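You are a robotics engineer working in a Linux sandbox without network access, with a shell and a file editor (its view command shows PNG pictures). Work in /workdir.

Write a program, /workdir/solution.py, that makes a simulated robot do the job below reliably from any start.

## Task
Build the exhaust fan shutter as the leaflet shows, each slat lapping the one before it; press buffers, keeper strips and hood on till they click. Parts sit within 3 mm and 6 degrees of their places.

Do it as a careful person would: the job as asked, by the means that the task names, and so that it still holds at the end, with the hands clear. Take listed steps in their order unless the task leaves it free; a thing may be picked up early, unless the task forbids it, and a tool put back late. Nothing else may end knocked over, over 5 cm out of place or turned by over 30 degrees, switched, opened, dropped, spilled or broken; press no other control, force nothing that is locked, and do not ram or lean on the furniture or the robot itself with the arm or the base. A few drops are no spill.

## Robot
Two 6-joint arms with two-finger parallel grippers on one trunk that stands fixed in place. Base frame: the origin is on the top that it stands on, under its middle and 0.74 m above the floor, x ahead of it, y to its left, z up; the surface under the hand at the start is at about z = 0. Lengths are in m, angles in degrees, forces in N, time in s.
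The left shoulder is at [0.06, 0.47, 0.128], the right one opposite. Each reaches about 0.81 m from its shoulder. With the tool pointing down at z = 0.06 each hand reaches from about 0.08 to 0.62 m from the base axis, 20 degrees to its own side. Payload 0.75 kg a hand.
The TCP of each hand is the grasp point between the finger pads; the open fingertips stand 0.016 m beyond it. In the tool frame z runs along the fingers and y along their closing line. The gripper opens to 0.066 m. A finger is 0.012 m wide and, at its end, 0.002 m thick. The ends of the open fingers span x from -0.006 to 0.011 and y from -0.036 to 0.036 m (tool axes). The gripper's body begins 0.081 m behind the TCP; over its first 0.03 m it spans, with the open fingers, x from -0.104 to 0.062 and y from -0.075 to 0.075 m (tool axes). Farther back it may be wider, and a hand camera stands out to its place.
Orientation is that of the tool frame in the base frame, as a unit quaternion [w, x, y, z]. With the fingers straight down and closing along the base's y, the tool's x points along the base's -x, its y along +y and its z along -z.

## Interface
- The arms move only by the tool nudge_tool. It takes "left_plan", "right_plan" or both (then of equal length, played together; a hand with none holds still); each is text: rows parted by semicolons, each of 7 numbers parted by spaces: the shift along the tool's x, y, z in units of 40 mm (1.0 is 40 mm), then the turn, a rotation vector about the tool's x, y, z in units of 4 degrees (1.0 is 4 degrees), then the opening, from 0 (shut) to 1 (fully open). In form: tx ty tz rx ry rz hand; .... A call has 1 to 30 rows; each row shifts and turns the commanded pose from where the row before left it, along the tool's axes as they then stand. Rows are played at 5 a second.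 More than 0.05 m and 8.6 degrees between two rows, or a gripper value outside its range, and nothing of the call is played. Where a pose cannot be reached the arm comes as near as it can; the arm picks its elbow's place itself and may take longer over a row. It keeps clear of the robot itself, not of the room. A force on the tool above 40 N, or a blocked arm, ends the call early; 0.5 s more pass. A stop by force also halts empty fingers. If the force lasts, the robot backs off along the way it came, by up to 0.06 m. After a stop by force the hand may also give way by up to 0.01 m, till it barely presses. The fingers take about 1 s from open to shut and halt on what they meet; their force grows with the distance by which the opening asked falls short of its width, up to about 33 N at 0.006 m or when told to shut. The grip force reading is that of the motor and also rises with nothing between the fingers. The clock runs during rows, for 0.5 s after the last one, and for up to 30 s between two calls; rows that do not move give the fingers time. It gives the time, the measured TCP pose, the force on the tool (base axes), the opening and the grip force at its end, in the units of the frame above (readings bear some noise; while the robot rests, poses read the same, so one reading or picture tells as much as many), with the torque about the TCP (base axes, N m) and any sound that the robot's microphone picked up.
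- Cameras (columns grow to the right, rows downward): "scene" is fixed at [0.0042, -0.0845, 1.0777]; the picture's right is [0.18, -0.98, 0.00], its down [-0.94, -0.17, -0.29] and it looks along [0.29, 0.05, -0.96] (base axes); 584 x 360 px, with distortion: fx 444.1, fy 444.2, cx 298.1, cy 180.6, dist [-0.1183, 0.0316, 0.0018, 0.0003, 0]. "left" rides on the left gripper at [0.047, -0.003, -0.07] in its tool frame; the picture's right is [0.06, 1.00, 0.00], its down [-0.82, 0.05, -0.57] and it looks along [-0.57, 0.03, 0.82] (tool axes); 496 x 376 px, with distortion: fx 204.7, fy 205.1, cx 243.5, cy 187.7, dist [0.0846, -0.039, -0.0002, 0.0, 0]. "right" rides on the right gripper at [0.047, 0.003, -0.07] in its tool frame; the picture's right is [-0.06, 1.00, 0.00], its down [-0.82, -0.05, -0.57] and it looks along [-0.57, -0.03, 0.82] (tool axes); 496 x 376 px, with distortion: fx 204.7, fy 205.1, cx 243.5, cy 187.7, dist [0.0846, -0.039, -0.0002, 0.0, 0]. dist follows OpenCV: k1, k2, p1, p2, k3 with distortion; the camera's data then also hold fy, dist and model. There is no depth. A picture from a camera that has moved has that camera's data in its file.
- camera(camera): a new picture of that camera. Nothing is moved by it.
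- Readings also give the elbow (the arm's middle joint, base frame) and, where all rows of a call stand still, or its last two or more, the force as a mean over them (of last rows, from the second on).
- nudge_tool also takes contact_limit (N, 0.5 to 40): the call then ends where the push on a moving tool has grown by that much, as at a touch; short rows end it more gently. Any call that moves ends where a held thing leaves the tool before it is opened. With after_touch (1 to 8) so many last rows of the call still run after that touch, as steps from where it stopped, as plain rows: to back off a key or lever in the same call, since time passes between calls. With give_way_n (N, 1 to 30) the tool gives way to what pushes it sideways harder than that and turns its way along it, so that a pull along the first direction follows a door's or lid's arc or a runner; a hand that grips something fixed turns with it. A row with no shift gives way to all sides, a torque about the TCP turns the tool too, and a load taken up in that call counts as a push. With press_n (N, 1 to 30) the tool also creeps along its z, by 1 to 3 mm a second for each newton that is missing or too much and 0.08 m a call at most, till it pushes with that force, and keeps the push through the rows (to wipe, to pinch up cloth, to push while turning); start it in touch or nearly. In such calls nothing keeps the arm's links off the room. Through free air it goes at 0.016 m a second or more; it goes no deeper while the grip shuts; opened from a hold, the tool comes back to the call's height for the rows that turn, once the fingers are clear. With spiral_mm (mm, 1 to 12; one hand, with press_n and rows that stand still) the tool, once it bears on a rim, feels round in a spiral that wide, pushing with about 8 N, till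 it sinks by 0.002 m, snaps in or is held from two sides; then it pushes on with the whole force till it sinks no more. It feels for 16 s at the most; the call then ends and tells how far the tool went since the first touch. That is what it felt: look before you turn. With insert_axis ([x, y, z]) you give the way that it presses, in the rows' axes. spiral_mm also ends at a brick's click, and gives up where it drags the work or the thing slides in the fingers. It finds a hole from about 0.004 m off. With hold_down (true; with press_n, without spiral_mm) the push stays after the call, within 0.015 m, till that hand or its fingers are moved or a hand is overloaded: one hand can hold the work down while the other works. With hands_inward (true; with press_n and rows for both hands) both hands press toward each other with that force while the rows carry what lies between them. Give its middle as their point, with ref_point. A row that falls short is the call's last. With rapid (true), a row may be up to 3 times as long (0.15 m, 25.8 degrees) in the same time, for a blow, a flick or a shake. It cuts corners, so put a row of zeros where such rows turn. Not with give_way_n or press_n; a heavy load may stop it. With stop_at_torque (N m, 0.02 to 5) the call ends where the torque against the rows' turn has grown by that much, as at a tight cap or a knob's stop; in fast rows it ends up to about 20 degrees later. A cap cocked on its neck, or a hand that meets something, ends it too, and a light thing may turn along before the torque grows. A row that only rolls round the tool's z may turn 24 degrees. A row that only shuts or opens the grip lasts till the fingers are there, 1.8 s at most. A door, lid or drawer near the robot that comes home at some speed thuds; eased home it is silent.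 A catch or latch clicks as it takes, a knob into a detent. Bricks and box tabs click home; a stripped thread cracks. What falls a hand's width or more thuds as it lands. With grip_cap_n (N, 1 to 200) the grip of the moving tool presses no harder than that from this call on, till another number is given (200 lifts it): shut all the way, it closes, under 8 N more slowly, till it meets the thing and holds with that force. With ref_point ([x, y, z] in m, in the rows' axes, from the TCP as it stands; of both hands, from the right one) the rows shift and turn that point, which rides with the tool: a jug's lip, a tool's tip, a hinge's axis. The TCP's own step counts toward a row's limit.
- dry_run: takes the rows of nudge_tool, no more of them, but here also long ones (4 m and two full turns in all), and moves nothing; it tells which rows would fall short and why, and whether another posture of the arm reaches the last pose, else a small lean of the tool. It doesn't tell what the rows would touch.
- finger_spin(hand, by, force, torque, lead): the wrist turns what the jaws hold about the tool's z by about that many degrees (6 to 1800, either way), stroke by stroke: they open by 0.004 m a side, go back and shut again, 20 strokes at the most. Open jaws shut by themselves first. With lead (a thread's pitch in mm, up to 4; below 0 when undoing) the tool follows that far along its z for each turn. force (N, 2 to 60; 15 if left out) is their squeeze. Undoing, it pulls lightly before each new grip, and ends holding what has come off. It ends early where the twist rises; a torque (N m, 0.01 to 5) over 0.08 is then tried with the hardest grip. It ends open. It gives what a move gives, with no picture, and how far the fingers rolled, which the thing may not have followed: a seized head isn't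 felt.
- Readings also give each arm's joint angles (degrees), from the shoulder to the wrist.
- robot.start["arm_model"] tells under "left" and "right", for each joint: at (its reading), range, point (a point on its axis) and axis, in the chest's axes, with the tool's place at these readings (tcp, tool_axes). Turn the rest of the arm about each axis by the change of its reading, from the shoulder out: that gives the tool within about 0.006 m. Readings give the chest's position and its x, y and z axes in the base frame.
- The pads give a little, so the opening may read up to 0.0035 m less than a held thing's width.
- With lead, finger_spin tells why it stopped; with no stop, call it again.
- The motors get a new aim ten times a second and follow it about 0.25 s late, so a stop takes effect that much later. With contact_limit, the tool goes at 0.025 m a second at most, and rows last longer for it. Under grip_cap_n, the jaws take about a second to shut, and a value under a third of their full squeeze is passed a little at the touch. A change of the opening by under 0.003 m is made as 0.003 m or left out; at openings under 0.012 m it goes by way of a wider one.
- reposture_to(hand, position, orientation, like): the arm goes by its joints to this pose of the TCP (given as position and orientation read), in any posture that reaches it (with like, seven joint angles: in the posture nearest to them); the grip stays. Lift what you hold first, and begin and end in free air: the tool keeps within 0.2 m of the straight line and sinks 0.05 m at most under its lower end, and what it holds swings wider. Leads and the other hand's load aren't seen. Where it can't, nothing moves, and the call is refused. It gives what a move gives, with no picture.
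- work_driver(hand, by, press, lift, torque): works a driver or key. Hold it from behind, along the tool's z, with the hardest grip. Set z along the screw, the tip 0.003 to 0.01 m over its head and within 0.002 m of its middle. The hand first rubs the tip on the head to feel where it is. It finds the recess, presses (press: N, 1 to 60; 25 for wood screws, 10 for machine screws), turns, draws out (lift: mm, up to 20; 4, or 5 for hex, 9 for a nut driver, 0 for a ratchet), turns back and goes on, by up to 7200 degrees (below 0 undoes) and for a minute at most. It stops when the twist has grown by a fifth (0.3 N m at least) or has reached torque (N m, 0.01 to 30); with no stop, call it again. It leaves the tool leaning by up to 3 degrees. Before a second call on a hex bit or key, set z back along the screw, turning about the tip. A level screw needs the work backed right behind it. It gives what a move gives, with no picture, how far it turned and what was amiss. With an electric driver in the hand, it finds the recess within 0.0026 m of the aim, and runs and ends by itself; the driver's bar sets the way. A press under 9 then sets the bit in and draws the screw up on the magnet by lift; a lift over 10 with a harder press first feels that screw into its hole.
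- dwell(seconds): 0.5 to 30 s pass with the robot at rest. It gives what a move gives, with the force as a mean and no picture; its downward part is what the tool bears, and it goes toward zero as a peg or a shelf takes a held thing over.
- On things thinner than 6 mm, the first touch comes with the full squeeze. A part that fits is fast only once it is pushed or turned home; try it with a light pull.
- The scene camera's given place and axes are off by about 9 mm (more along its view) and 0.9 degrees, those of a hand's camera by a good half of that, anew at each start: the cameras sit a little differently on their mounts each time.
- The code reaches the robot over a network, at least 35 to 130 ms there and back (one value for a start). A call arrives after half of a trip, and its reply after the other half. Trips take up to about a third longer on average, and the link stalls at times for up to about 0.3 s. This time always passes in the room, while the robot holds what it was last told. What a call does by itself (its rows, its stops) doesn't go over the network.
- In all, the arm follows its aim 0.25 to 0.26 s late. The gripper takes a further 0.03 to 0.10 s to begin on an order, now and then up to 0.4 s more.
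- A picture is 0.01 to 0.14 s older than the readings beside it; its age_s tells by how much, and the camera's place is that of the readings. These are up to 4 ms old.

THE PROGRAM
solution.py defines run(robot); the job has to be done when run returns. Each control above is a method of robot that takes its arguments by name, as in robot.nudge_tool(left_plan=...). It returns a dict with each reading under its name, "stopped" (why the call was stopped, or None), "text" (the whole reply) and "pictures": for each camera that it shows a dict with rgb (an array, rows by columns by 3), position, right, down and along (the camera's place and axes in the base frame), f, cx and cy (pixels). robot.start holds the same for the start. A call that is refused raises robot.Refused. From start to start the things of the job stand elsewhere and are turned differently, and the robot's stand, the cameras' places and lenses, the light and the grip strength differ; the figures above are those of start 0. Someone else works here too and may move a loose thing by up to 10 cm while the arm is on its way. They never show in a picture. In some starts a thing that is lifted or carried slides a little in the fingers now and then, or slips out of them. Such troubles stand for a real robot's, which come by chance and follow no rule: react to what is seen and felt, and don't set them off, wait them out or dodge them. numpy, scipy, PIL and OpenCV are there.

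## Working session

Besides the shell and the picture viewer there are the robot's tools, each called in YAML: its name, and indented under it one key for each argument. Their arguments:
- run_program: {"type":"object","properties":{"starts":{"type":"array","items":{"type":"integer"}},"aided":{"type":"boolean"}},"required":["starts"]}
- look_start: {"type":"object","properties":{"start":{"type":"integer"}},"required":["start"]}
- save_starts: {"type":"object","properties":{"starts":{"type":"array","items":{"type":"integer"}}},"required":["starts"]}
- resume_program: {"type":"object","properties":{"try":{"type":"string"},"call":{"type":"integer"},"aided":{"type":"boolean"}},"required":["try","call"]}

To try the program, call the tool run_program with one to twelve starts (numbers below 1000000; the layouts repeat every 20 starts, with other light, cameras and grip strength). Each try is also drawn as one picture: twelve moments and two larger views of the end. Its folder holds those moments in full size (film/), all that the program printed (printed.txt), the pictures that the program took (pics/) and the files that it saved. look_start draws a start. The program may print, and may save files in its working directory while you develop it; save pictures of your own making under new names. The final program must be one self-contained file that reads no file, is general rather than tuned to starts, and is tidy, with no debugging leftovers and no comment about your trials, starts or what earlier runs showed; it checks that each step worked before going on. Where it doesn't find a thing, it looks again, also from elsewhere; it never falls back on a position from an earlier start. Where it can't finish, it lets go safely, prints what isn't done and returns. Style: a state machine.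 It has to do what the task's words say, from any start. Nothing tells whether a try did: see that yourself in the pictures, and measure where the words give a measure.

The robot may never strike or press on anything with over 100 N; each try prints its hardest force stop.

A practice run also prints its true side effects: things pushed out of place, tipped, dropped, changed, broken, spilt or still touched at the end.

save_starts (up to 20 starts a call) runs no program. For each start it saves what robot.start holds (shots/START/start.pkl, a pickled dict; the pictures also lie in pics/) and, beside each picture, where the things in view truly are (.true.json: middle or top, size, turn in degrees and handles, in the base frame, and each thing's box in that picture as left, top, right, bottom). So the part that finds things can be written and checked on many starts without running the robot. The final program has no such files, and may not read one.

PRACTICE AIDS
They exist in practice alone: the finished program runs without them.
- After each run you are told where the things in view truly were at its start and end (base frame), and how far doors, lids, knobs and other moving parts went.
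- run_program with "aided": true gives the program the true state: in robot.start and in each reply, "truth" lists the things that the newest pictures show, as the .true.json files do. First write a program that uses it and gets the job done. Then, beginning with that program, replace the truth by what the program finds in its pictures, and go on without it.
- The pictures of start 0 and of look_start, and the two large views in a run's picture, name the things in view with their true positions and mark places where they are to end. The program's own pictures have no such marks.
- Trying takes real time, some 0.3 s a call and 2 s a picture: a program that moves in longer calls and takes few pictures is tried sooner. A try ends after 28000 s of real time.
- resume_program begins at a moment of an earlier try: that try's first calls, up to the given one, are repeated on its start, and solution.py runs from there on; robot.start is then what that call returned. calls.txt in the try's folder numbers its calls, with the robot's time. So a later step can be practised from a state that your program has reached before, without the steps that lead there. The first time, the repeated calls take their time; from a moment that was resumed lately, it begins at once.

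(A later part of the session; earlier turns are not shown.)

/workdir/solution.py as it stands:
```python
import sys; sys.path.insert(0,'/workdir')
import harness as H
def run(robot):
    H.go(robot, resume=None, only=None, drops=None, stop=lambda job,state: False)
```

```bash
cd /workdir; cat src/hand.py
```

```text
from src.parts import *

# The joints stick until their command leads them by this much; the shoulder's share grows with its load.
DEAD_BAND = np.radians([0.14, 0.135, 0.42, 0.18, 0.22, 0.15])
STIFFNESS = np.array([340.0, 340, 340, 110, 110, 110])
JOINT_NOISE = np.radians([0.06, 0.1, 0.12, 0.1, 0.12, 0.12])
WAIST_LIMIT = 76.3
LEAN_TOLERANCE = np.radians(2.2)
TOUCH = 9.0
STRIDE = 0.035
FINGERTIPS = np.array([[0.004, 0, TIP]])
# The camera's pole and the arms' own feet: x, y, how near the robot lets a gripper come, and height.
POSTS = np.array([(0, 0, 0.105, 1.0), (0.06, 0.47, 0.108, 0.14), (0.06, -0.47, 0.108, 0.14)])
# Points of a gripper, in the tool's axes, and how far the robot keeps each from that arm's foot.
GUARD = np.array([(2, -35, 7, 125), (2, 35, 7, 125), (0, -40, -62, 149), (0, 40, -62, 149), (-19, 0, -159, 194)]) * MM
FOOT_TOP = 0.041
FRAME_WEIGHT = 6.5


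class Trouble(Exception):
    """A step did not go as it should."""


def finger_points(opening):
    """Points on the fingers, in the tool's axes."""
    rings = [(16, (-1, 4, 9), (0, 2.3)), (11, (-2.8, 10), (0.5, 4.3)), (6, (-4.5, 11), (1, 6.3)), (-4, (-8, 13), (2, 10.4)),
             (-14, (-12, 15), (3, 14.4)), (-35, (-20, 21), (23,))]
    return np.array([(x, side * (y + opening / 2 / MM), z) for z, xs, ys in rings for x in xs for y in ys for side in (-1, 1)]) * MM


# Points on the gripper's body and its camera, in the tool's axes.
BODY_POINTS = np.array([(x, y, z) for x in (-104, -20, 62) for y in range(-75, 76, 25) for z in (-81, -130)]
                       + [(66, y, -62) for y in (-22, 22)] + [(x, y, -52) for x in (-28, 32) for y in (-55, 55)]
                       + [(x, y, -220) for x in (-45, 45) for y in (-45, 45)]) * MM


def post_room(points):
    """How far points stay outside the room that the robot keeps round its own body."""
    level = np.linalg.norm(points[:, None, :2] - POSTS[:, :2], axis=2)
    return (np.hypot(level, np.maximum(points[:, 2:] - POSTS[:, 3], 0)) - POSTS[:, 2]).min(1)


class Hand(Body):
    """One arm: moves its fingers to true poses, in spite of the friction in its joints."""

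    def __init__(self, robot, side):
        super().__init__(robot.start, side)
        self.robot, self.reply = robot, robot.start
        self.q = self.joints(self.reply)
        self.command, self.sent, self.band = self.q.copy(), self.q.copy(), DEAD_BAND.copy()
        self.opening = FULL_OPENING
        self.clicks = 0
        self.mirror = np.array([1, np.sign(self.shoulder[1]), 1])
        self.find_fingers(self.reply["pictures"][side])
        self.blank = self.view(self.reply["pictures"][side], self.reply)

    @property
    def T(self):
        return self.tool(self.q)

    @property
    def width(self):
        return self.reply[self.side + "_gripper_width"]

    @property
    def force(self):
        return np.array(self.reply[self.side + "_wrist_force"])

    @property
    def shoulder(self):
        return self.chain.points[1]

    def call(self, control, **arguments):
        """Uses one of the robot's controls, and counts the clicks that are heard meanwhile; a pop undoes one."""
        try:
            reply = getattr(self.robot, control)(**arguments)
        except self.robot.Refused as refusal:
            raise Trouble(f"{control} was refused: {refusal}") from refusal
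        heard = " ".join(line for line in reply["text"].splitlines() if "heard" in line)
        self.clicks += heard.count("snap") + heard.count("click") - heard.count("pop")
        return reply

    def look(self):
        return self.view(self.call("camera", camera=self.side)["pictures"][self.side], self.reply)

    def joints_for(self, T, near=None):
        """The readings at which the fingers are truly at T, or None if that is not well within reach."""
        base, hand = self.ends(self.errors)
        goal = inv(base) @ T @ inv(hand)
        wrist = goal[:3, 3] - 0.2 * goal[:3, 2] - self.shoulder
        if np.linalg.norm(wrist) > 0.594 or np.linalg.norm(wrist[:2]) < 0.1:
            return None
        q = near
        if near is None:
            q, home = self.chain.zero.copy(), self.chain.points[4] - self.shoulder
            q[0] += (np.arctan2(wrist[1], wrist[0]) - np.arctan2(home[1], home[0])) * self.chain.axes[0, 2]
            now, _, axes = self.chain.links(q)
            q[5] += rotvec(goal[:3, :3] @ now[:3, :3].T) @ axes[5]
        q = self.chain.inverse(goal, q)
        if q is None:
            return None
        q = q - self.offsets(q, self.errors)
        if near is None:
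            q[5] = (q[5] + np.pi) % (2 * np.pi) - np.pi
        low, high = self.chain.range.T
        allowed = np.all((q > low + 0.04) & (q < high - 0.04)) and abs(np.degrees(q[0])) < WAIST_LIMIT
        return q if allowed and (q[2] < 2 or self.foot_room(q) > 0) else None

    def foot_room(self, q):
        """How far the gripper stays outside the room that the robot keeps round this arm's foot."""
        points = apply(self.chain.forward(q), GUARD[:, :3])
        level = np.linalg.norm((points - self.shoulder)[:, :2], axis=1)
        return (np.hypot(level, np.maximum(points[:, 2] - FOOT_TOP, 0)) - GUARD[:, 3]).min()

    def burden(self, T, P):
        """The cost of bearing the frame at P with the tool at T: far out, the shoulder is too weak for it."""
        q = self.joints_for(T)
        if q is None:
            return np.inf
        _, points, axes = self.chain.links(q)
        return 8 * ramp(abs(self.chain.weight_torque(q)[1] - axes[1] @ np.cross(P[:3, 3] - points[1], FRAME_WEIGHT * Z)), 10, 11.2)

    def strain(self, *poses):
        """How awkward some poses are for the arm: 0 if all are easy, infinite if one is out of reach."""
        worst = 0
        for T in poses:
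            q = self.joints_for(T)
            if q is None or post_room(apply(T, BODY_POINTS)).min() < 0:
                return np.inf
            degrees = np.abs(np.degrees(q))
            waist = ramp(degrees[0], 68, 75) + 6 * ramp(degrees[0], 74, WAIST_LIMIT)
            elbow = ramp(degrees[2], 48, 30) if q[2] < 2 else 6 * ramp(self.foot_room(q), 0.014, 0)
            worst = max(worst, waist + elbow + ramp(degrees[4], 35, 15) + ramp(degrees[5], 150, 173))
        return worst

    def path(self, q, T, step):
        """Joint angles along the straight way from q to T, eased at both ends."""
        end = self.joints_for(T)
        if end is None:
            raise Trouble("a pose is out of reach")
        start = self.tool(q)
        count = max(np.linalg.norm(T[:3, 3] - start[:3, 3]) / step, np.abs(end - q).max() / np.radians(9) * min(2, STRIDE / step))
        count = int(count * 1.15) + 2
        pace = np.minimum(np.minimum(np.arange(count) + 1, count - np.arange(count)), 3)
        way, near = [], q
        for share in np.cumsum(pace) / pace.sum():
            blend = q + (end - q) * share
            near = self.joints_for(pose(self.tool(blend)[:3, :3], start[:3, 3] + (T[:3, 3] - start[:3, 3]) * share), near)
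            way.append(blend if near is None else near)
            near = way[-1]
        return way

    def way(self, q, poses):
        """Joint angles from q through those of some poses that are within reach."""
        way = [q]
        for T in poses:
            if self.joints_for(T) is not None and np.abs(gap(T, self.tool(way[-1]))).max() > 2 * MM:
                way += self.path(way[-1], T, STRIDE)
        return way

    def bands(self, q):
        load = abs(self.chain.weight_torque(q)[1])
        return self.band * (1, max(load, 2), 1, 1, 1, 1)

    def play(self, commands):
        """Sends joint commands as rows."""
        rows, aim = [], self.chain.forward(self.command)
        for command in commands:
            whole = gap(self.chain.forward(command), aim)
            count = int(max(np.linalg.norm(whole[:3]) / 0.048, np.linalg.norm(whole[3:]) / np.radians(8.4))) + 1
            for _ in range(count):
                local = both(aim[:3, :3].T) @ whole / count
                rows.append(np.r_[local[:3] / 0.04, np.degrees(local[3:]) / 4, self.opening / FULL_OPENING])
                aim = nudged(aim, whole / count)
        self.command = self.sent = commands[-1]
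        for first in range(0, len(rows), 30):
            plan = "; ".join(" ".join(f"{value:.6f}" for value in row) for row in rows[first:first + 30])
            self.reply = self.call("nudge_tool", **{self.side + "_plan": plan})
            self.q = self.joints(self.reply)
            if self.reply["stopped"] or "out of reach" in self.reply["text"]:
                self.command = self.q.copy()
                raise Trouble(f"the {self.side} arm was stopped: {self.reply['stopped'] or 'out of reach'}")

    def follow(self, way, free=True):
        """Leads the joints along a way. In free air, what they then lag by corrects the model of their friction."""
        commands, command, reached, sense = [], self.command, self.q, np.zeros(6)
        before, slack = self.q, self.command - self.q
        for q in way:
            moves = np.abs(q - reached) > np.radians(0.04)
            sense = np.where(moves, np.sign(q - reached), sense)
            command, reached = np.where(moves, q + sense * self.bands(q), command), np.where(moves, q, reached)
            commands.append(command)
        self.play(commands)
        if free:
            short = (reached - self.q) * sense
            stuck = (sense != 0) & (np.abs(self.q - before) < np.radians(0.04))
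            self.command = self.command - sense * np.where(stuck, short + np.radians(0.03), 0.7 * short)
            reverse = (slack * sense < -0.5 * self.bands(self.q)) & (np.abs(way[-1] - before).max() < np.radians(4))
            self.band = np.clip(self.band * (1 + 0.15 * reverse * short / self.bands(self.q)), 0.6 * DEAD_BAND, 1.5 * DEAD_BAND)

    def move(self, T, step, free=True):
        self.follow(self.path(self.q, T, step), free)

    def back_off(self, distance):
        """Draws the fingers back along themselves, or as nearly so as the arm reaches."""
        inward = unit((self.shoulder - self.T[:3, 3]) * (1, 1, 0))
        for swerve in (0, 0.3 * X, 0.3 * Y * self.mirror, 0.5 * inward, -0.5 * inward, 1.5 * inward):
            for way in (-self.T[:3, 2], Z):
                T = pose(p=distance * unit(way + swerve)) @ self.T
                if self.strain(T) < np.inf:
                    return self.move(T, step=distance / 4)

    def settle(self, T, points, tolerance, tries=8):
        """Creeps to T until some points of the tool are within (level, upright) mm of where T puts them, or rest on something."""
        scale = np.tile(1 / (np.array(tolerance)[[0, 0, 1]] * MM), len(points))
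        for _ in range(tries):
            now = self.T
            miss = (apply(T, points) - apply(now, points)).ravel() * scale
            lean = gap(T, now)[3:] / LEAN_TOLERANCE
            if max(np.abs(miss).max(), np.abs(lean).max()) < 1 or self.force[2] > TOUCH and miss[2::3].mean() < 1:
                break
            J = self.chain.jacobian(self.q)
            J = np.vstack([np.vstack([J[:3] - skew(p) @ J[3:] for p in points @ now[:3, :3].T]) * scale[:, None], J[3:] / LEAN_TOLERANCE])
            miss, best = np.r_[miss, lean], None
            lead = (self.command - self.q) / self.bands(self.q)
            for chosen in itertools.product((0, 1), repeat=6):
                chosen = np.array(chosen, bool)
                step = np.linalg.solve((J * chosen).T @ (J * chosen) + np.eye(6) * 1e3, (J * chosen).T @ miss)
                noise = JOINT_NOISE * chosen * (1.5 - 0.5 * np.clip(lead * np.sign(step), -1, 1))
                cost = ((J @ step - miss) ** 2).sum() + 0.3 * ((J * noise) ** 2).sum()
                if np.abs(step).max() > np.radians(0.05) and (best is None or cost < best[0]):
                    best = cost, step
            if best is None:
                break
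            self.follow([self.q + best[1]] * 2, free=self.force[2] < TOUCH)

    def lower(self, T, points, level, stride=3 * MM, up=Z):
        """Creeps down to T, holding some points of the tool on their lines. Returns by how much it was kept short."""
        free, stalls, lead = self.force[2], 0, 0
        short = (apply(self.T, points) - apply(T, points)).mean(0) @ up
        for _ in range(int(short / stride) + 6):
            if short < 0.7 * MM:
                break
            self.settle(pose(p=max(0, short - stride) * up) @ T, points, (level, 0.6), 1)
            before, short = short, (apply(self.T, points) - apply(T, points)).mean(0) @ up
            stalls = stalls + 1 if before - short < 0.3 * min(before, stride) else 0
            lead = lead + self.sent - self.command if stalls else 0
            note("      lower", short * 1e3, gap(self.T, T) * np.repeat([1e3, 57.3], 3), "F", self.force)  #DEV
            if self.force[2] - free > (TOUCH, 5, 2, -np.inf)[stalls]:
                break
        self.command = self.command + lead
        return short

    def push(self, force, rows=4):
        """Bears with a force (base axes) on what the tool touches."""
        goal = self.q + self.chain.jacobian(self.q)[:3].T @ force / STIFFNESS
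        self.play([self.command + (goal - self.command) * min(1, (k + 1) / (rows - 1)) for k in range(rows)])

    def relax(self, rest=0):
        self.push(-rest * Z, 2)

    def grip(self, opening):
        self.opening = float(np.clip(opening, 0, FULL_OPENING))
        self.play([self.command] * 3)
```

```bash
cd /workdir; cat lg.py | head -30; cat harness.py; cat rs.py
```

```text
import sys,re,glob
# lg.py RUN START FROM TO [exclude regex]
f=glob.glob(f'/workdir/runs/{sys.argv[1]}_start{sys.argv[2]}/detail.txt')[0]; a,b=int(sys.argv[3]),int(sys.argv[4]); ex=re.compile(sys.argv[5] if len(sys.argv)>5 else 'vantage|lower')
for l in open(f):
    m=re.match(r'(\d+) ',l)
    if (not m or a<=int(m[1])<=b) and not ex.search(l): print(re.sub(r' +',' ',l.rstrip())[:190])
"""Dev harness: logs, overlays and checkpoints for the Job."""
import sys,os,pickle,time,hashlib,io,traceback
sys.path.insert(0,'/workdir')
from src.job import *
import src.job as J
from dev import draw,U
np.set_printoptions(linewidth=200,suppress=True,precision=2)
KINDS=dict(FRAME=FRAME,SCREEN=SCREEN,BUFFER=BUFFER,SLAT=SLAT,KEEPER=KEEPER,HOOD=HOOD)
os.makedirs('/workdir/store',exist_ok=True)
class Tap:
    def __init__(s,robot,n=0): s.r=robot; s.start=robot.start; s.Refused=robot.Refused; s.n=n; s.truth=robot.start.get('truth'); s.t=robot.start.get('t')
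    def __getattr__(s,name):
        def f(**k):
            s.n+=1; out=getattr(s.r,name)(**k); s.truth=out.get('truth') or s.truth; s.t=out.get('t',s.t)
            if name=='nudge_tool': S.moves.append((s.n,k,{a:b for a,b in out.items() if a not in('pictures','truth')}))
            odd=[l for l in out['text'].split('\n') if l and not l.startswith(('left','right','t:','chest','camera','stops so far'))]
            if (odd or out.get('stopped')) and name!='camera': say('    !',out.get('stopped'),' | '.join(odd)[:400])
            return out
        return f
def revive(cls,d,gain):
    v=cls.__new__(cls); v.changes=None; v.known={}; v.__dict__.update(d); v.maps={}; v.image=cv2.GaussianBlur((v.rgb*gain).astype(np.float32),(0,0),0.6); return v
class P(pickle.Pickler):
    def persistent_id(s,o):
        if isinstance(o,Tap): return 'robot'
        if isinstance(o,Kind): return [k for k in KINDS if KINDS[k] is o][0]
        if isinstance(o,np.ndarray) and o.dtype==np.uint8 and o.size>50000:
            f='/workdir/store/'+hashlib.md5(o.tobytes()).hexdigest()+'.png'
            if not os.path.exists(f): cv2.imwrite(f,o)
            return f
    def reducer_override(s,o):
        if isinstance(o,View): return revive,(View,{k:v for k,v in o.__dict__.items() if k not in('image','maps')},o.stance.body.gain)
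        return NotImplemented
def dump(o,f):
    import gzip
    with gzip.open(f,'wb',1) as g: P(g).dump(o)
def load(f,robot=None):
    import gzip
    class Q(pickle.Unpickler):
        def persistent_load(s,i): return robot if i=='robot' else KINDS[i] if i in KINDS else cv2.imread(i,-1)
    o=Q(gzip.open(f,'rb')).load()
    if isinstance(o[0],Job) and not hasattr(o[0].scene,'cloth'): s=o[0].scene; s.cloth=np.zeros_like(s.mat); s.heap_room=np.ones(s.mat.shape)
    return o
S=SimpleNamespace(moves=[],tap=None,log=None,k=0,stop=None,t0=time.time())
class Stop(BaseException): pass
def say(*w):
    line=' '.join('%.3g'%x if isinstance(x,(float,np.floating)) else str(x).replace('\n','') for x in w)
    print(S.tap.n if S.tap else '',line,file=S.log or sys.stdout,flush=True)
def out(*w):
    w=list(w)
    if w[0]=='STATE':
        job=w[2]; say('STATE',w[1],job.kind.name,len(job.scene.seated),'t=%s real=%d'%(S.tap.t,time.time()-S.t0))
        dump((job,w[1]),'ck/%04d_%s.pkl'%(S.tap.n,w[1]))
        if S.stop and S.stop(job,w[1]): raise Stop
        return
    if w[0]=='TRACE':
        if not isinstance(w[1],Trouble): print(traceback.format_exc(limit=-3)); say(traceback.format_exc())
        return
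    if 'TRUE' in [x for x in w if isinstance(x,str)]:
        i=[k for k,x in enumerate(w) if isinstance(x,str) and x=='TRUE'][0]; kind,T,v=w[i+1:i+4]; m=apply(T,kind.middle)
        w=w[:i]+['at',np.round(m*1e3).astype(int).tolist(),round(heading(T)),round(tilt(T))]
        ts=[t for t in (S.tap and S.tap.truth or []) if t['name'].split()[-1]==kind.name.split()[-1] and 'centre' in t]
        if ts:
            t=min(ts,key=lambda t:np.linalg.norm(np.array(t['centre'])-m)); w+=['true',np.round(np.array(t['centre'])*1e3).astype(int).tolist(),round(t.get('yaw',0)),round(t.get('tilt',0))]
        if S.tap:
            S.k+=1; cv2.imwrite('dbg/%04d_%d_%s.jpg'%(S.tap.n,S.k,w[0].strip()),draw(v,[(kind.shape,inv(v.camera)@T)],2)[:,:,::-1])
            dump((v,[kind,T,ts]),'dbg/%04d_%d_%s.pkl'%(S.tap.n,S.k,w[0].strip()))
        return say(*w)
    vs=[i for i,x in enumerate(w) if isinstance(x,View)]
    if vs:
        i=vs[0]; v=w[i]; rest=w[i+1:]; w=w[:i]; items=[]
        if rest:
            kind,fit=rest[:2]
            if fit is None: w.append('no fit')
            else:
                w.append('W%.2f m%.2f w%.2f c%.2f s%.1f n%d'%(worth(fit),fit.match,fit.weakest,fit.colour,fit.strain,fit.count)); items=[(kind.shape,fit.T)]
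                if len(rest)>2: w.append(np.round(both(v.camera[:3,:3])@gap(fit.T,rest[2])*U,1))
        if S.tap:
            S.k+=1; cv2.imwrite('dbg/%04d_%d_%s.jpg'%(S.tap.n,S.k,w[0].strip()),draw(v,items,2)[:,:,::-1])
            dump((v,rest),'dbg/%04d_%d_%s.pkl'%(S.tap.n,S.k,w[0].strip()))
    say(*w)
note.out=out
def dropper(job,robot,chance=1.0,most=1,late=0.6,kinds=None,seed=0):
    rng=np.random.default_rng(int(abs(robot.start['left_position'][0])*1e6)+seed); count={}
    def travel(self,hand,T):
        key=(self.kind.name,len(self.scene.seated))
        carrying=hand is self.hand and self.held is not None and np.linalg.norm(T[:3,3]-hand.T[:3,3])>0.05
        if not carrying or count.get(key,0)>=most or rng.random()>chance or kinds and self.kind.name.split()[-1] not in kinds: return old(self,hand,T)
        count[key]=count.get(key,0)+1
        way=self.plan.route(hand,T,apply(self.held,self.kind.corners))
        d=np.r_[0,np.cumsum(np.linalg.norm(np.diff([hand.tool(q)[:3,3] for q in way],axis=0),axis=1))]
        share=rng.uniform(0.5,1) if rng.random()<late else rng.uniform(0,1)
        cut=int(np.clip(np.searchsorted(d,share*d[-1])-2,1,len(way)-2))
        hand.follow(way[:cut]); hand.opening=min(hand.width+0.02,FULL_OPENING); hand.follow((way[cut:]+[way[-1]]*3)[:3]); hand.grip(0)
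        say('DROP',key,round(share,2),hand.T[:3,3].round(3)); raise Trouble('dropped on purpose')
    old=Job.travel; Job.travel=travel
def go(robot,resume=None,stop=None,tweak=None,only=None,drops=None):
    if only:
        SEATS[:]=[SEATS[i] for i in only]; old=Scene.is_loose
        Scene.is_loose=lambda s,l: old(s,l) and not(l.kind is HOOD and l.point[1]>0.2)
    for d in('ck','dbg'): os.makedirs(d,exist_ok=True)
    S.log=open('detail.txt','w'); S.stop=stop; S.t0=time.time()
    if isinstance(resume,(list,tuple)):
        def far(f):
            job,_=load('/workdir/runs/'+f); st=robot.start; d=0
            for h in job.hands:
                if h.side+'_position' in st: d+=np.abs(np.array(st[h.side+'_position'])-h.reply[h.side+'_position']).sum()*(h is job.hand)
                elif h.side in st.get('pictures',{}): d+=np.abs(np.array(st['pictures'][h.side]['position'])-(h.read_pose(h.reply)@h.told_mount)[:3,3]).sum()
            return d
        resume=min(resume,key=far); print('resumed',resume)
    S.tap=Tap(robot,int(os.path.basename(resume)[:4]) if resume else 0)
    J.print=lambda *w:(print(S.tap.n,*w),say('PRINT',*w))
    job,state=load('/workdir/runs/'+resume,S.tap) if resume else (Job(S.tap),'begin')
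    for k,v in dict(overview=None,askew=False,site=0).items(): job.__dict__.setdefault(k,v)
    if drops: dropper(job,robot,**drops)
    if tweak: state=tweak(job,state) or state
    try: job.run(state)
    except Stop: pass
    except Exception: traceback.print_exc(limit=-3,file=sys.stdout); say(traceback.format_exc())
    pickle.dump(S.moves,open('moves.pkl','wb'))
    print('end: seated',len(job.scene.seated),'calls',S.tap.n,'t',S.tap.t,'real',int(time.time()-S.t0),'cpu',int(time.process_time()),'MB',__import__('resource').getrusage(0).ru_maxrss//1024)
import sys,glob
import os; ONLY=os.environ.get('ONLY'); stop=sys.argv[1]; L=[]
for a in sys.argv[2:]:
    run,n=a.split(':'); f=sorted(glob.glob(f'/workdir/runs/{run}/ck/{n}*.pkl'))[0]; L.append(f.split('runs/')[1])
open('/workdir/solution.py','w').write(f'''import sys; sys.path.insert(0,'/workdir')
import harness as H
def run(robot):
    H.go(robot, resume={L or None!r}, only={ONLY}, drops={os.environ.get("DROPS")}, stop=lambda job,state: {stop})
'''); print(L)
```

```bash
cd /workdir; python lg.py 038 308 0 200 | cut -c1-230 | head -150
```

```text
0 STATE begin frame 0 t=0.0 real=0
1 STATE survey frame 0 t=3.4 real=4
22 STATE find frame 0 t=29.7 real=58
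22 leads [(0.58, [0.281, 0.029]), (0.49, [0.308, 0.035]), (0.35, [0.251, 0.197]), (0.33, [0.245, 0.266]), (0.31, [0.278, 0.191]), (0.3, [0.299, 0.005])]
24 examine frame 0.57 96 0.915 [92, 92, 90, 72, 56, 53] at [296, 32, 22] -89 0
26 examine frame 0.702 96 0.901 [92, 92, 92, 90, 71, 51, 51] at [300, 35, 22] -89 0
26 sight frame W0.92 m0.93 w0.86 c1.00 s1.7 n646 [-8.2 -8.6 4.6 -3.1 3.4 1.9]
26 sight frame W0.94 m0.94 w0.92 c1.00 s1.7 n625 [-14.8 -7.7 -1.7 -2.5 4.2 1.5]
26 STATE calibrate frame 0 t=42.7 real=95
28 sight frame W0.92 m0.91 w0.88 c0.98 s0.7 n687 [-0.9 0.3 -0.1 0.1 0.1 0. ]
30 sight frame W0.94 m0.94 w0.89 c1.00 s0.2 n702 [ 0.2 0.1 0.1 0. -0. 0. ]
32 sight frame W0.94 m0.94 w0.89 c1.00 s0.4 n712 [ 0.2 -0.1 0.3 -0.1 0.1 -0. ]
35 sight frame W0.96 m0.95 w0.94 c0.99 s0.6 n609 [ 0.4 0.6 -0.4 -0.1 -0.1 0. ]
39 sight frame W0.90 m0.89 w0.85 c0.98 s1.4 n706 [ 2.4 1.3 -19.7 -0.5 -2. 0.9]
41 sight frame W0.88 m0.89 w0.86 c0.93 s2.4 n920 [-1.6 -3.1 2.7 0.3 -0.8 -1.1]
44 sight frame W0.84 m0.86 w0.78 c0.96 s2.8 n828 [-4.3 -3.3 -0.4 0. 0.5 0.3]
47 sight frame W0.90 m0.90 w0.85 c0.94 s0.9 n846 [ 0.3 -0.4 0.3 0. -0.2 -0.2]
47 STATE pick frame 0 t=109.0 real=195
47 pick left 2.77 -1 0 -10 0 0 0.013
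50 sight frame W0.85 m0.85 w0.71 c0.99 s0.9 n444 [ 0. -0.8 -0.2 -0.2 -0.1 -0.2]
64 grip 19.7 20
66 held W0.75 m0.77 w0.57 c0.91 s0.5 n350 [ 1. -0.4 0.3 0.5 -0.5 0.3]
66 STATE route frame 0 t=139.6 real=254
66 route 0 12
66 STATE set_down frame 0 t=139.6 real=254
78 STATE find frame 0 t=162.3 real=288
78 leads []
80 examine frame 0.612 90 0.916 [92, 92, 92, 72, 55, 54] at [275, 46, 22] -179 0
82 examine frame 0.649 0 0.941 [93, 93, 93, 93, 71, 54, 51] at [275, 46, 22] -179 0
82 sight frame W0.94 m0.94 w0.90 c0.99 s0.3 n708 [ 0.1 0.2 0.2 0.1 -0. 0. ]
82 sight frame W0.92 m0.91 w0.85 c0.99 s0.5 n657 [-0. -0.1 0.1 -0.1 0.1 0. ]
82 STATE calibrate frame 0 t=174.1 real=319
84 sight frame W0.93 m0.93 w0.88 c0.97 s0.6 n845 [-0.3 -0.1 0. 0.1 0.1 -0. ]
86 sight frame W0.95 m0.95 w0.91 c0.99 s0.4 n695 [ 0. -0.3 0.2 -0. 0. 0. ]
89 sight frame W0.88 m0.87 w0.82 c0.96 s1.2 n735 [ 0.7 -0.9 0.2 0.1 -0.2 -0.1]
91 sight frame W0.86 m0.88 w0.82 c0.96 s3.4 n753 [ 2.9 -3.2 0.1 -0. 0. -0.1]
91 STATE find insect screen 0 t=199.2 real=362
91 leads [(0.53, [0.293, -0.187])]
93 examine insect screen 0.586 162 0.783 [79, 79, 56] at [291, -184, 20] 162 1
95 examine insect screen 0.585 162 0.821 [80, 80, 80, 62] at [292, -185, 20] 162 1
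95 sight insect screen W0.82 m0.88 w0.83 c0.70 s0.3 n458 [ 0.7 -1.3 0.1 0.1 0. 0. ]
95 sight insect screen W0.79 m0.86 w0.81 c0.61 s0.2 n494 [-0.5 1. -0.1 -0.1 -0.1 -0.1]
95 check [[7.5, 202.0, 7.8], [-30.5, 253.6, 9.4]] 0.509 False
95 STATE pick insect screen 0 t=211.9 real=384
95 pick right 7.71 -1 0.018 10 0 0 0.013
98 sight insect screen W0.80 m0.87 w0.78 c0.69 s1.4 n499 [-0. -0.4 0.9 0.2 -0.3 -0.1]
100 PRINT insect screen, pick: something is in the fingers' way
100 STATE recover insect screen 0 t=226.5 real=402
102 STATE find insect screen 0 t=229.3 real=407
102 leads []
104 examine insect screen 0.593 162 0.772 [77, 77, 57] at [292, -183, 21] 162 0
106 examine insect screen 0.586 162 0.825 [80, 80, 80, 63] at [293, -184, 21] 162 0
106 sight insect screen W0.83 m0.88 w0.85 c0.70 s0.2 n459 [ 0.7 -0.6 -0.1 0.1 0.1 0.1]
106 sight insect screen W0.77 m0.85 w0.79 c0.61 s0.3 n509 [-0.3 1.3 0.3 -0.1 -0.1 -0. ]
106 check [[7.0, 201.5, 8.4], [-30.9, 252.8, 9.6]] 0.401 False
106 STATE pick insect screen 0 t=241.5 real=428
106 pick right 6.76 1 0.018 10 0 0 0.013
108 sight insect screen W0.79 m0.86 w0.76 c0.72 s1.7 n501 [-1.2 0.5 0.8 -0.1 -0.2 0.1]
110 PRINT insect screen, pick: something is in the fingers' way
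110 STATE recover insect screen 0 t=247.7 real=437
112 STATE find insect screen 0 t=250.5 real=442
112 leads []
114 examine insect screen 0.599 162 0.774 [78, 78, 57] at [293, -182, 21] 162 0
116 examine insect screen 0.598 162 0.82 [80, 80, 80, 62] at [294, -183, 21] 162 0
118 examine insect screen 0.645 162 0.867 [82, 82, 82, 65] at [295, -183, 21] 162 0
118 sight insect screen W0.86 m0.91 w0.81 c0.84 s0.4 n451 [ 1.7 -1. 0.3 0.2 0.1 -0. ]
118 sight insect screen W0.82 m0.88 w0.83 c0.70 s0.2 n469 [-0.8 -0.3 -0.2 -0.1 -0.1 0.1]
118 sight insect screen W0.78 m0.85 w0.80 c0.62 s0.4 n498 [-1.4 1.3 -0.1 -0.2 -0.1 -0.1]
118 check [[6.1, 201.6, 9.4], [-31.7, 252.7, 10.4]] 0.379 False
118 STATE pick insect screen 0 t=265.9 real=471
118 pick right 5.5 -1 0.018 -10 0 0 0.013
120 sight insect screen W0.76 m0.87 w0.80 c0.73 s5.0 n433 [-5. 2. 1. -0.1 -0.7 0.1]
123 PRINT insect screen, pick: something is in the fingers' way
123 STATE recover insect screen 0 t=279.0 real=488
125 STATE find insect screen 0 t=281.8 real=493
125 leads []
127 examine insect screen 0.595 162 0.773 [78, 78, 56] at [295, -180, 23] 162 0
129 examine insect screen 0.618 162 0.813 [79, 79, 79, 62] at [295, -181, 23] 162 0
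131 examine insect screen 0.531 162 0.854 [81, 81, 81, 63] at [297, -181, 23] 162 1
131 sight insect screen W0.86 m0.91 w0.83 c0.80 s0.5 n432 [ 1.9 -0.7 0.3 0.5 0.4 -0.2]
131 sight insect screen W0.82 m0.88 w0.83 c0.69 s0.3 n502 [-1.5 -0.1 -0.3 -0.3 -0.3 0.1]
131 sight insect screen W0.77 m0.85 w0.79 c0.62 s0.3 n503 [-1.4 0.5 -0.1 -0.2 -0.3 -0. ]
131 check [[4.8, 200.1, 11.6], [-33.2, 251.5, 11.8]] 0.384 False
131 STATE pick insect screen 0 t=296.5 real=523
131 pick right 3.03 1 0.018 -10 0 0 0.013
133 sight insect screen W0.82 m0.88 w0.66 c0.88 s1.0 n436 [ 0.7 -0.1 0.4 0.1 0. 0. ]
139 PRINT insect screen, pick: something is in the fingers' way
139 STATE recover insect screen 0 t=308.0 real=538
141 STATE find insect screen 0 t=310.8 real=543
141 leads []
143 examine insect screen 0.59 162 0.784 [79, 79, 57] at [296, -179, 23] 162 0
145 examine insect screen 0.628 162 0.825 [81, 81, 81, 62] at [296, -179, 23] 162 0
145 sight insect screen W0.83 m0.89 w0.84 c0.69 s0.0 n493 [-0.2 -0.1 -0.1 -0. -0. 0. ]
145 sight insect screen W0.79 m0.86 w0.80 c0.63 s0.0 n503 [ 0.1 0.1 0.1 0. 0. -0. ]
145 check [[5.8, 200.1, 11.2], [-32.1, 251.6, 11.8]] 0.201 False
145 STATE pick insect screen 0 t=321.9 real=566
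145 pick right 5.42 -1 0.018 10 0 0 0.013
148 sight insect screen W0.81 m0.87 w0.78 c0.70 s1.0 n505 [ 0.6 0.4 0.5 0.2 0. -0.1]
153 PRINT insect screen, pick: something is in the fingers' way
153 STATE recover insect screen 0 t=339.7 real=592
155 STATE find insect screen 0 t=342.5 real=597
155 leads []
157 examine insect screen 0.599 162 0.781 [78, 78, 62] at [299, -178, 23] 162 0
159 examine insect screen 0.619 162 0.824 [80, 80, 80, 64] at [299, -178, 23] 162 0
159 sight insect screen W0.82 m0.88 w0.83 c0.70 s0.0 n460 [ 0.1 -0.1 0. 0. -0. 0.1]
159 sight insect screen W0.78 m0.85 w0.79 c0.63 s0.0 n500 [ 0.1 0.2 0. -0. 0. -0.1]
159 check [[2.9, 199.4, 11.1], [-34.9, 250.5, 11.8]] 0.187 False
159 STATE pick insect screen 0 t=354.6 real=619
159 pick right 5.14 1 0.018 20 0 0 0.013
161 sight insect screen W0.73 m0.83 w0.65 c0.65 s2.3 n495 [-1.7 -0.1 -0.1 -0.1 -0.4 0.2]
164 PRINT insect screen, pick: something is in the fingers' way
164 STATE recover insect screen 0 t=362.2 real=631
166 STATE find insect screen 0 t=365.0 real=636
166 leads []
168 examine insect screen 0.584 162 0.764 [77, 77, 56] at [300, -177, 23] 162 0
170 examine insect screen 0.625 162 0.813 [79, 79, 79, 62] at [300, -177, 24] 162 0
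172 examine insect screen 0.683 162 0.861 [81, 81, 81, 64] at [300, -178, 23] 162 0
172 sight insect screen W0.87 m0.91 w0.85 c0.80 s0.3 n382 [ 0.9 -0.4 -0.2 0.4 0.4 -0.1]
172 sight insect screen W0.82 m0.88 w0.83 c0.68 s0.2 n468 [-0.7 -0. 0.1 -0.2 -0.3 0.1]
172 sight insect screen W0.77 m0.84 w0.78 c0.61 s0.1 n505 [-0.4 0.3 0. -0.2 -0.2 -0. ]
172 check [[2.0, 198.6, 12.0], [-35.9, 249.9, 11.8]] 0.254 False
172 STATE pick insect screen 0 t=380.4 real=666
172 pick right 5.53 -1 0.018 -10 0 0 0.013
175 sight insect screen W0.81 m0.89 w0.85 c0.71 s3.1 n436 [-1.8 0.4 0.5 -0.1 -0.7 0. ]
178 PRINT insect screen, pick: something is in the fingers' way
178 STATE recover insect screen 0 t=394.1 real=685
180 STATE find insect screen 0 t=396.9 real=689
180 leads []
182 examine insect screen 0.593 162 0.777 [78, 78, 57] at [301, -176, 24] 162 0
184 examine insect screen 0.615 162 0.825 [80, 80, 80, 62] at [300, -176, 24] 162 0
184 sight insect screen W0.83 m0.89 w0.84 c0.70 s0.0 n488 [-0. -0.2 -0. -0.1 -0.1 0. ]
184 sight insect screen W0.78 m0.85 w0.80 c0.63 s0.1 n548 [ 0.3 0.2 0.1 0.1 0.1 -0. ]
184 check [[1.8, 198.2, 12.2], [-36.0, 249.4, 12.1]] 0.0452 False
184 STATE pick insect screen 0 t=408.2 real=710
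184 pick right 5.51 1 0.018 0 0 0 0.013
186 sight insect screen W0.84 m0.88 w0.80 c0.80 s0.7 n490 [ 0.5 0. 0.2 0.1 -0. -0. ]
188 PRINT insect screen, pick: something is in the fingers' way
188 STATE recover insect screen 0 t=414.8 real=720
190 STATE find insect screen 0 t=417.6 real=725
190 leads []
192 examine insect screen 0.593 162 0.764 [77, 77, 56] at [301, -175, 24] 162 0
194 examine insect screen 0.622 162 0.822 [80, 80, 80, 61] at [301, -176, 24] 162 0
196 examine insect screen 0.689 162 0.859 [81, 81, 81, 63] at [301, -176, 24] 162 0
196 sight insect screen W0.86 m0.90 w0.84 c0.81 s0.1 n382 [ 0.4 -0. -0.2 0.2 0.3 -0.1]
196 sight insect screen W0.82 m0.89 w0.83 c0.69 s0.1 n456 [-0.5 -0.2 0. -0.2 -0.2 0.1]
196 sight insect screen W0.77 m0.83 w0.79 c0.61 s0.1 n507 [ 0. 0.2 0.1 -0. -0.2 -0. ]
196 check [[0.9, 197.2, 12.2], [-36.9, 248.5, 11.9]] 0.171 False
196 STATE pick insect screen 0 t=432.1 real=753
196 pick right 6.78 -1 0.018 20 0 0 0.013
198 sight insect screen W0.77 m0.86 w0.71 c0.69 s1.7 n500 [ 1.3 -0.1 0.4 0.2 -0.1 -0.2]
```

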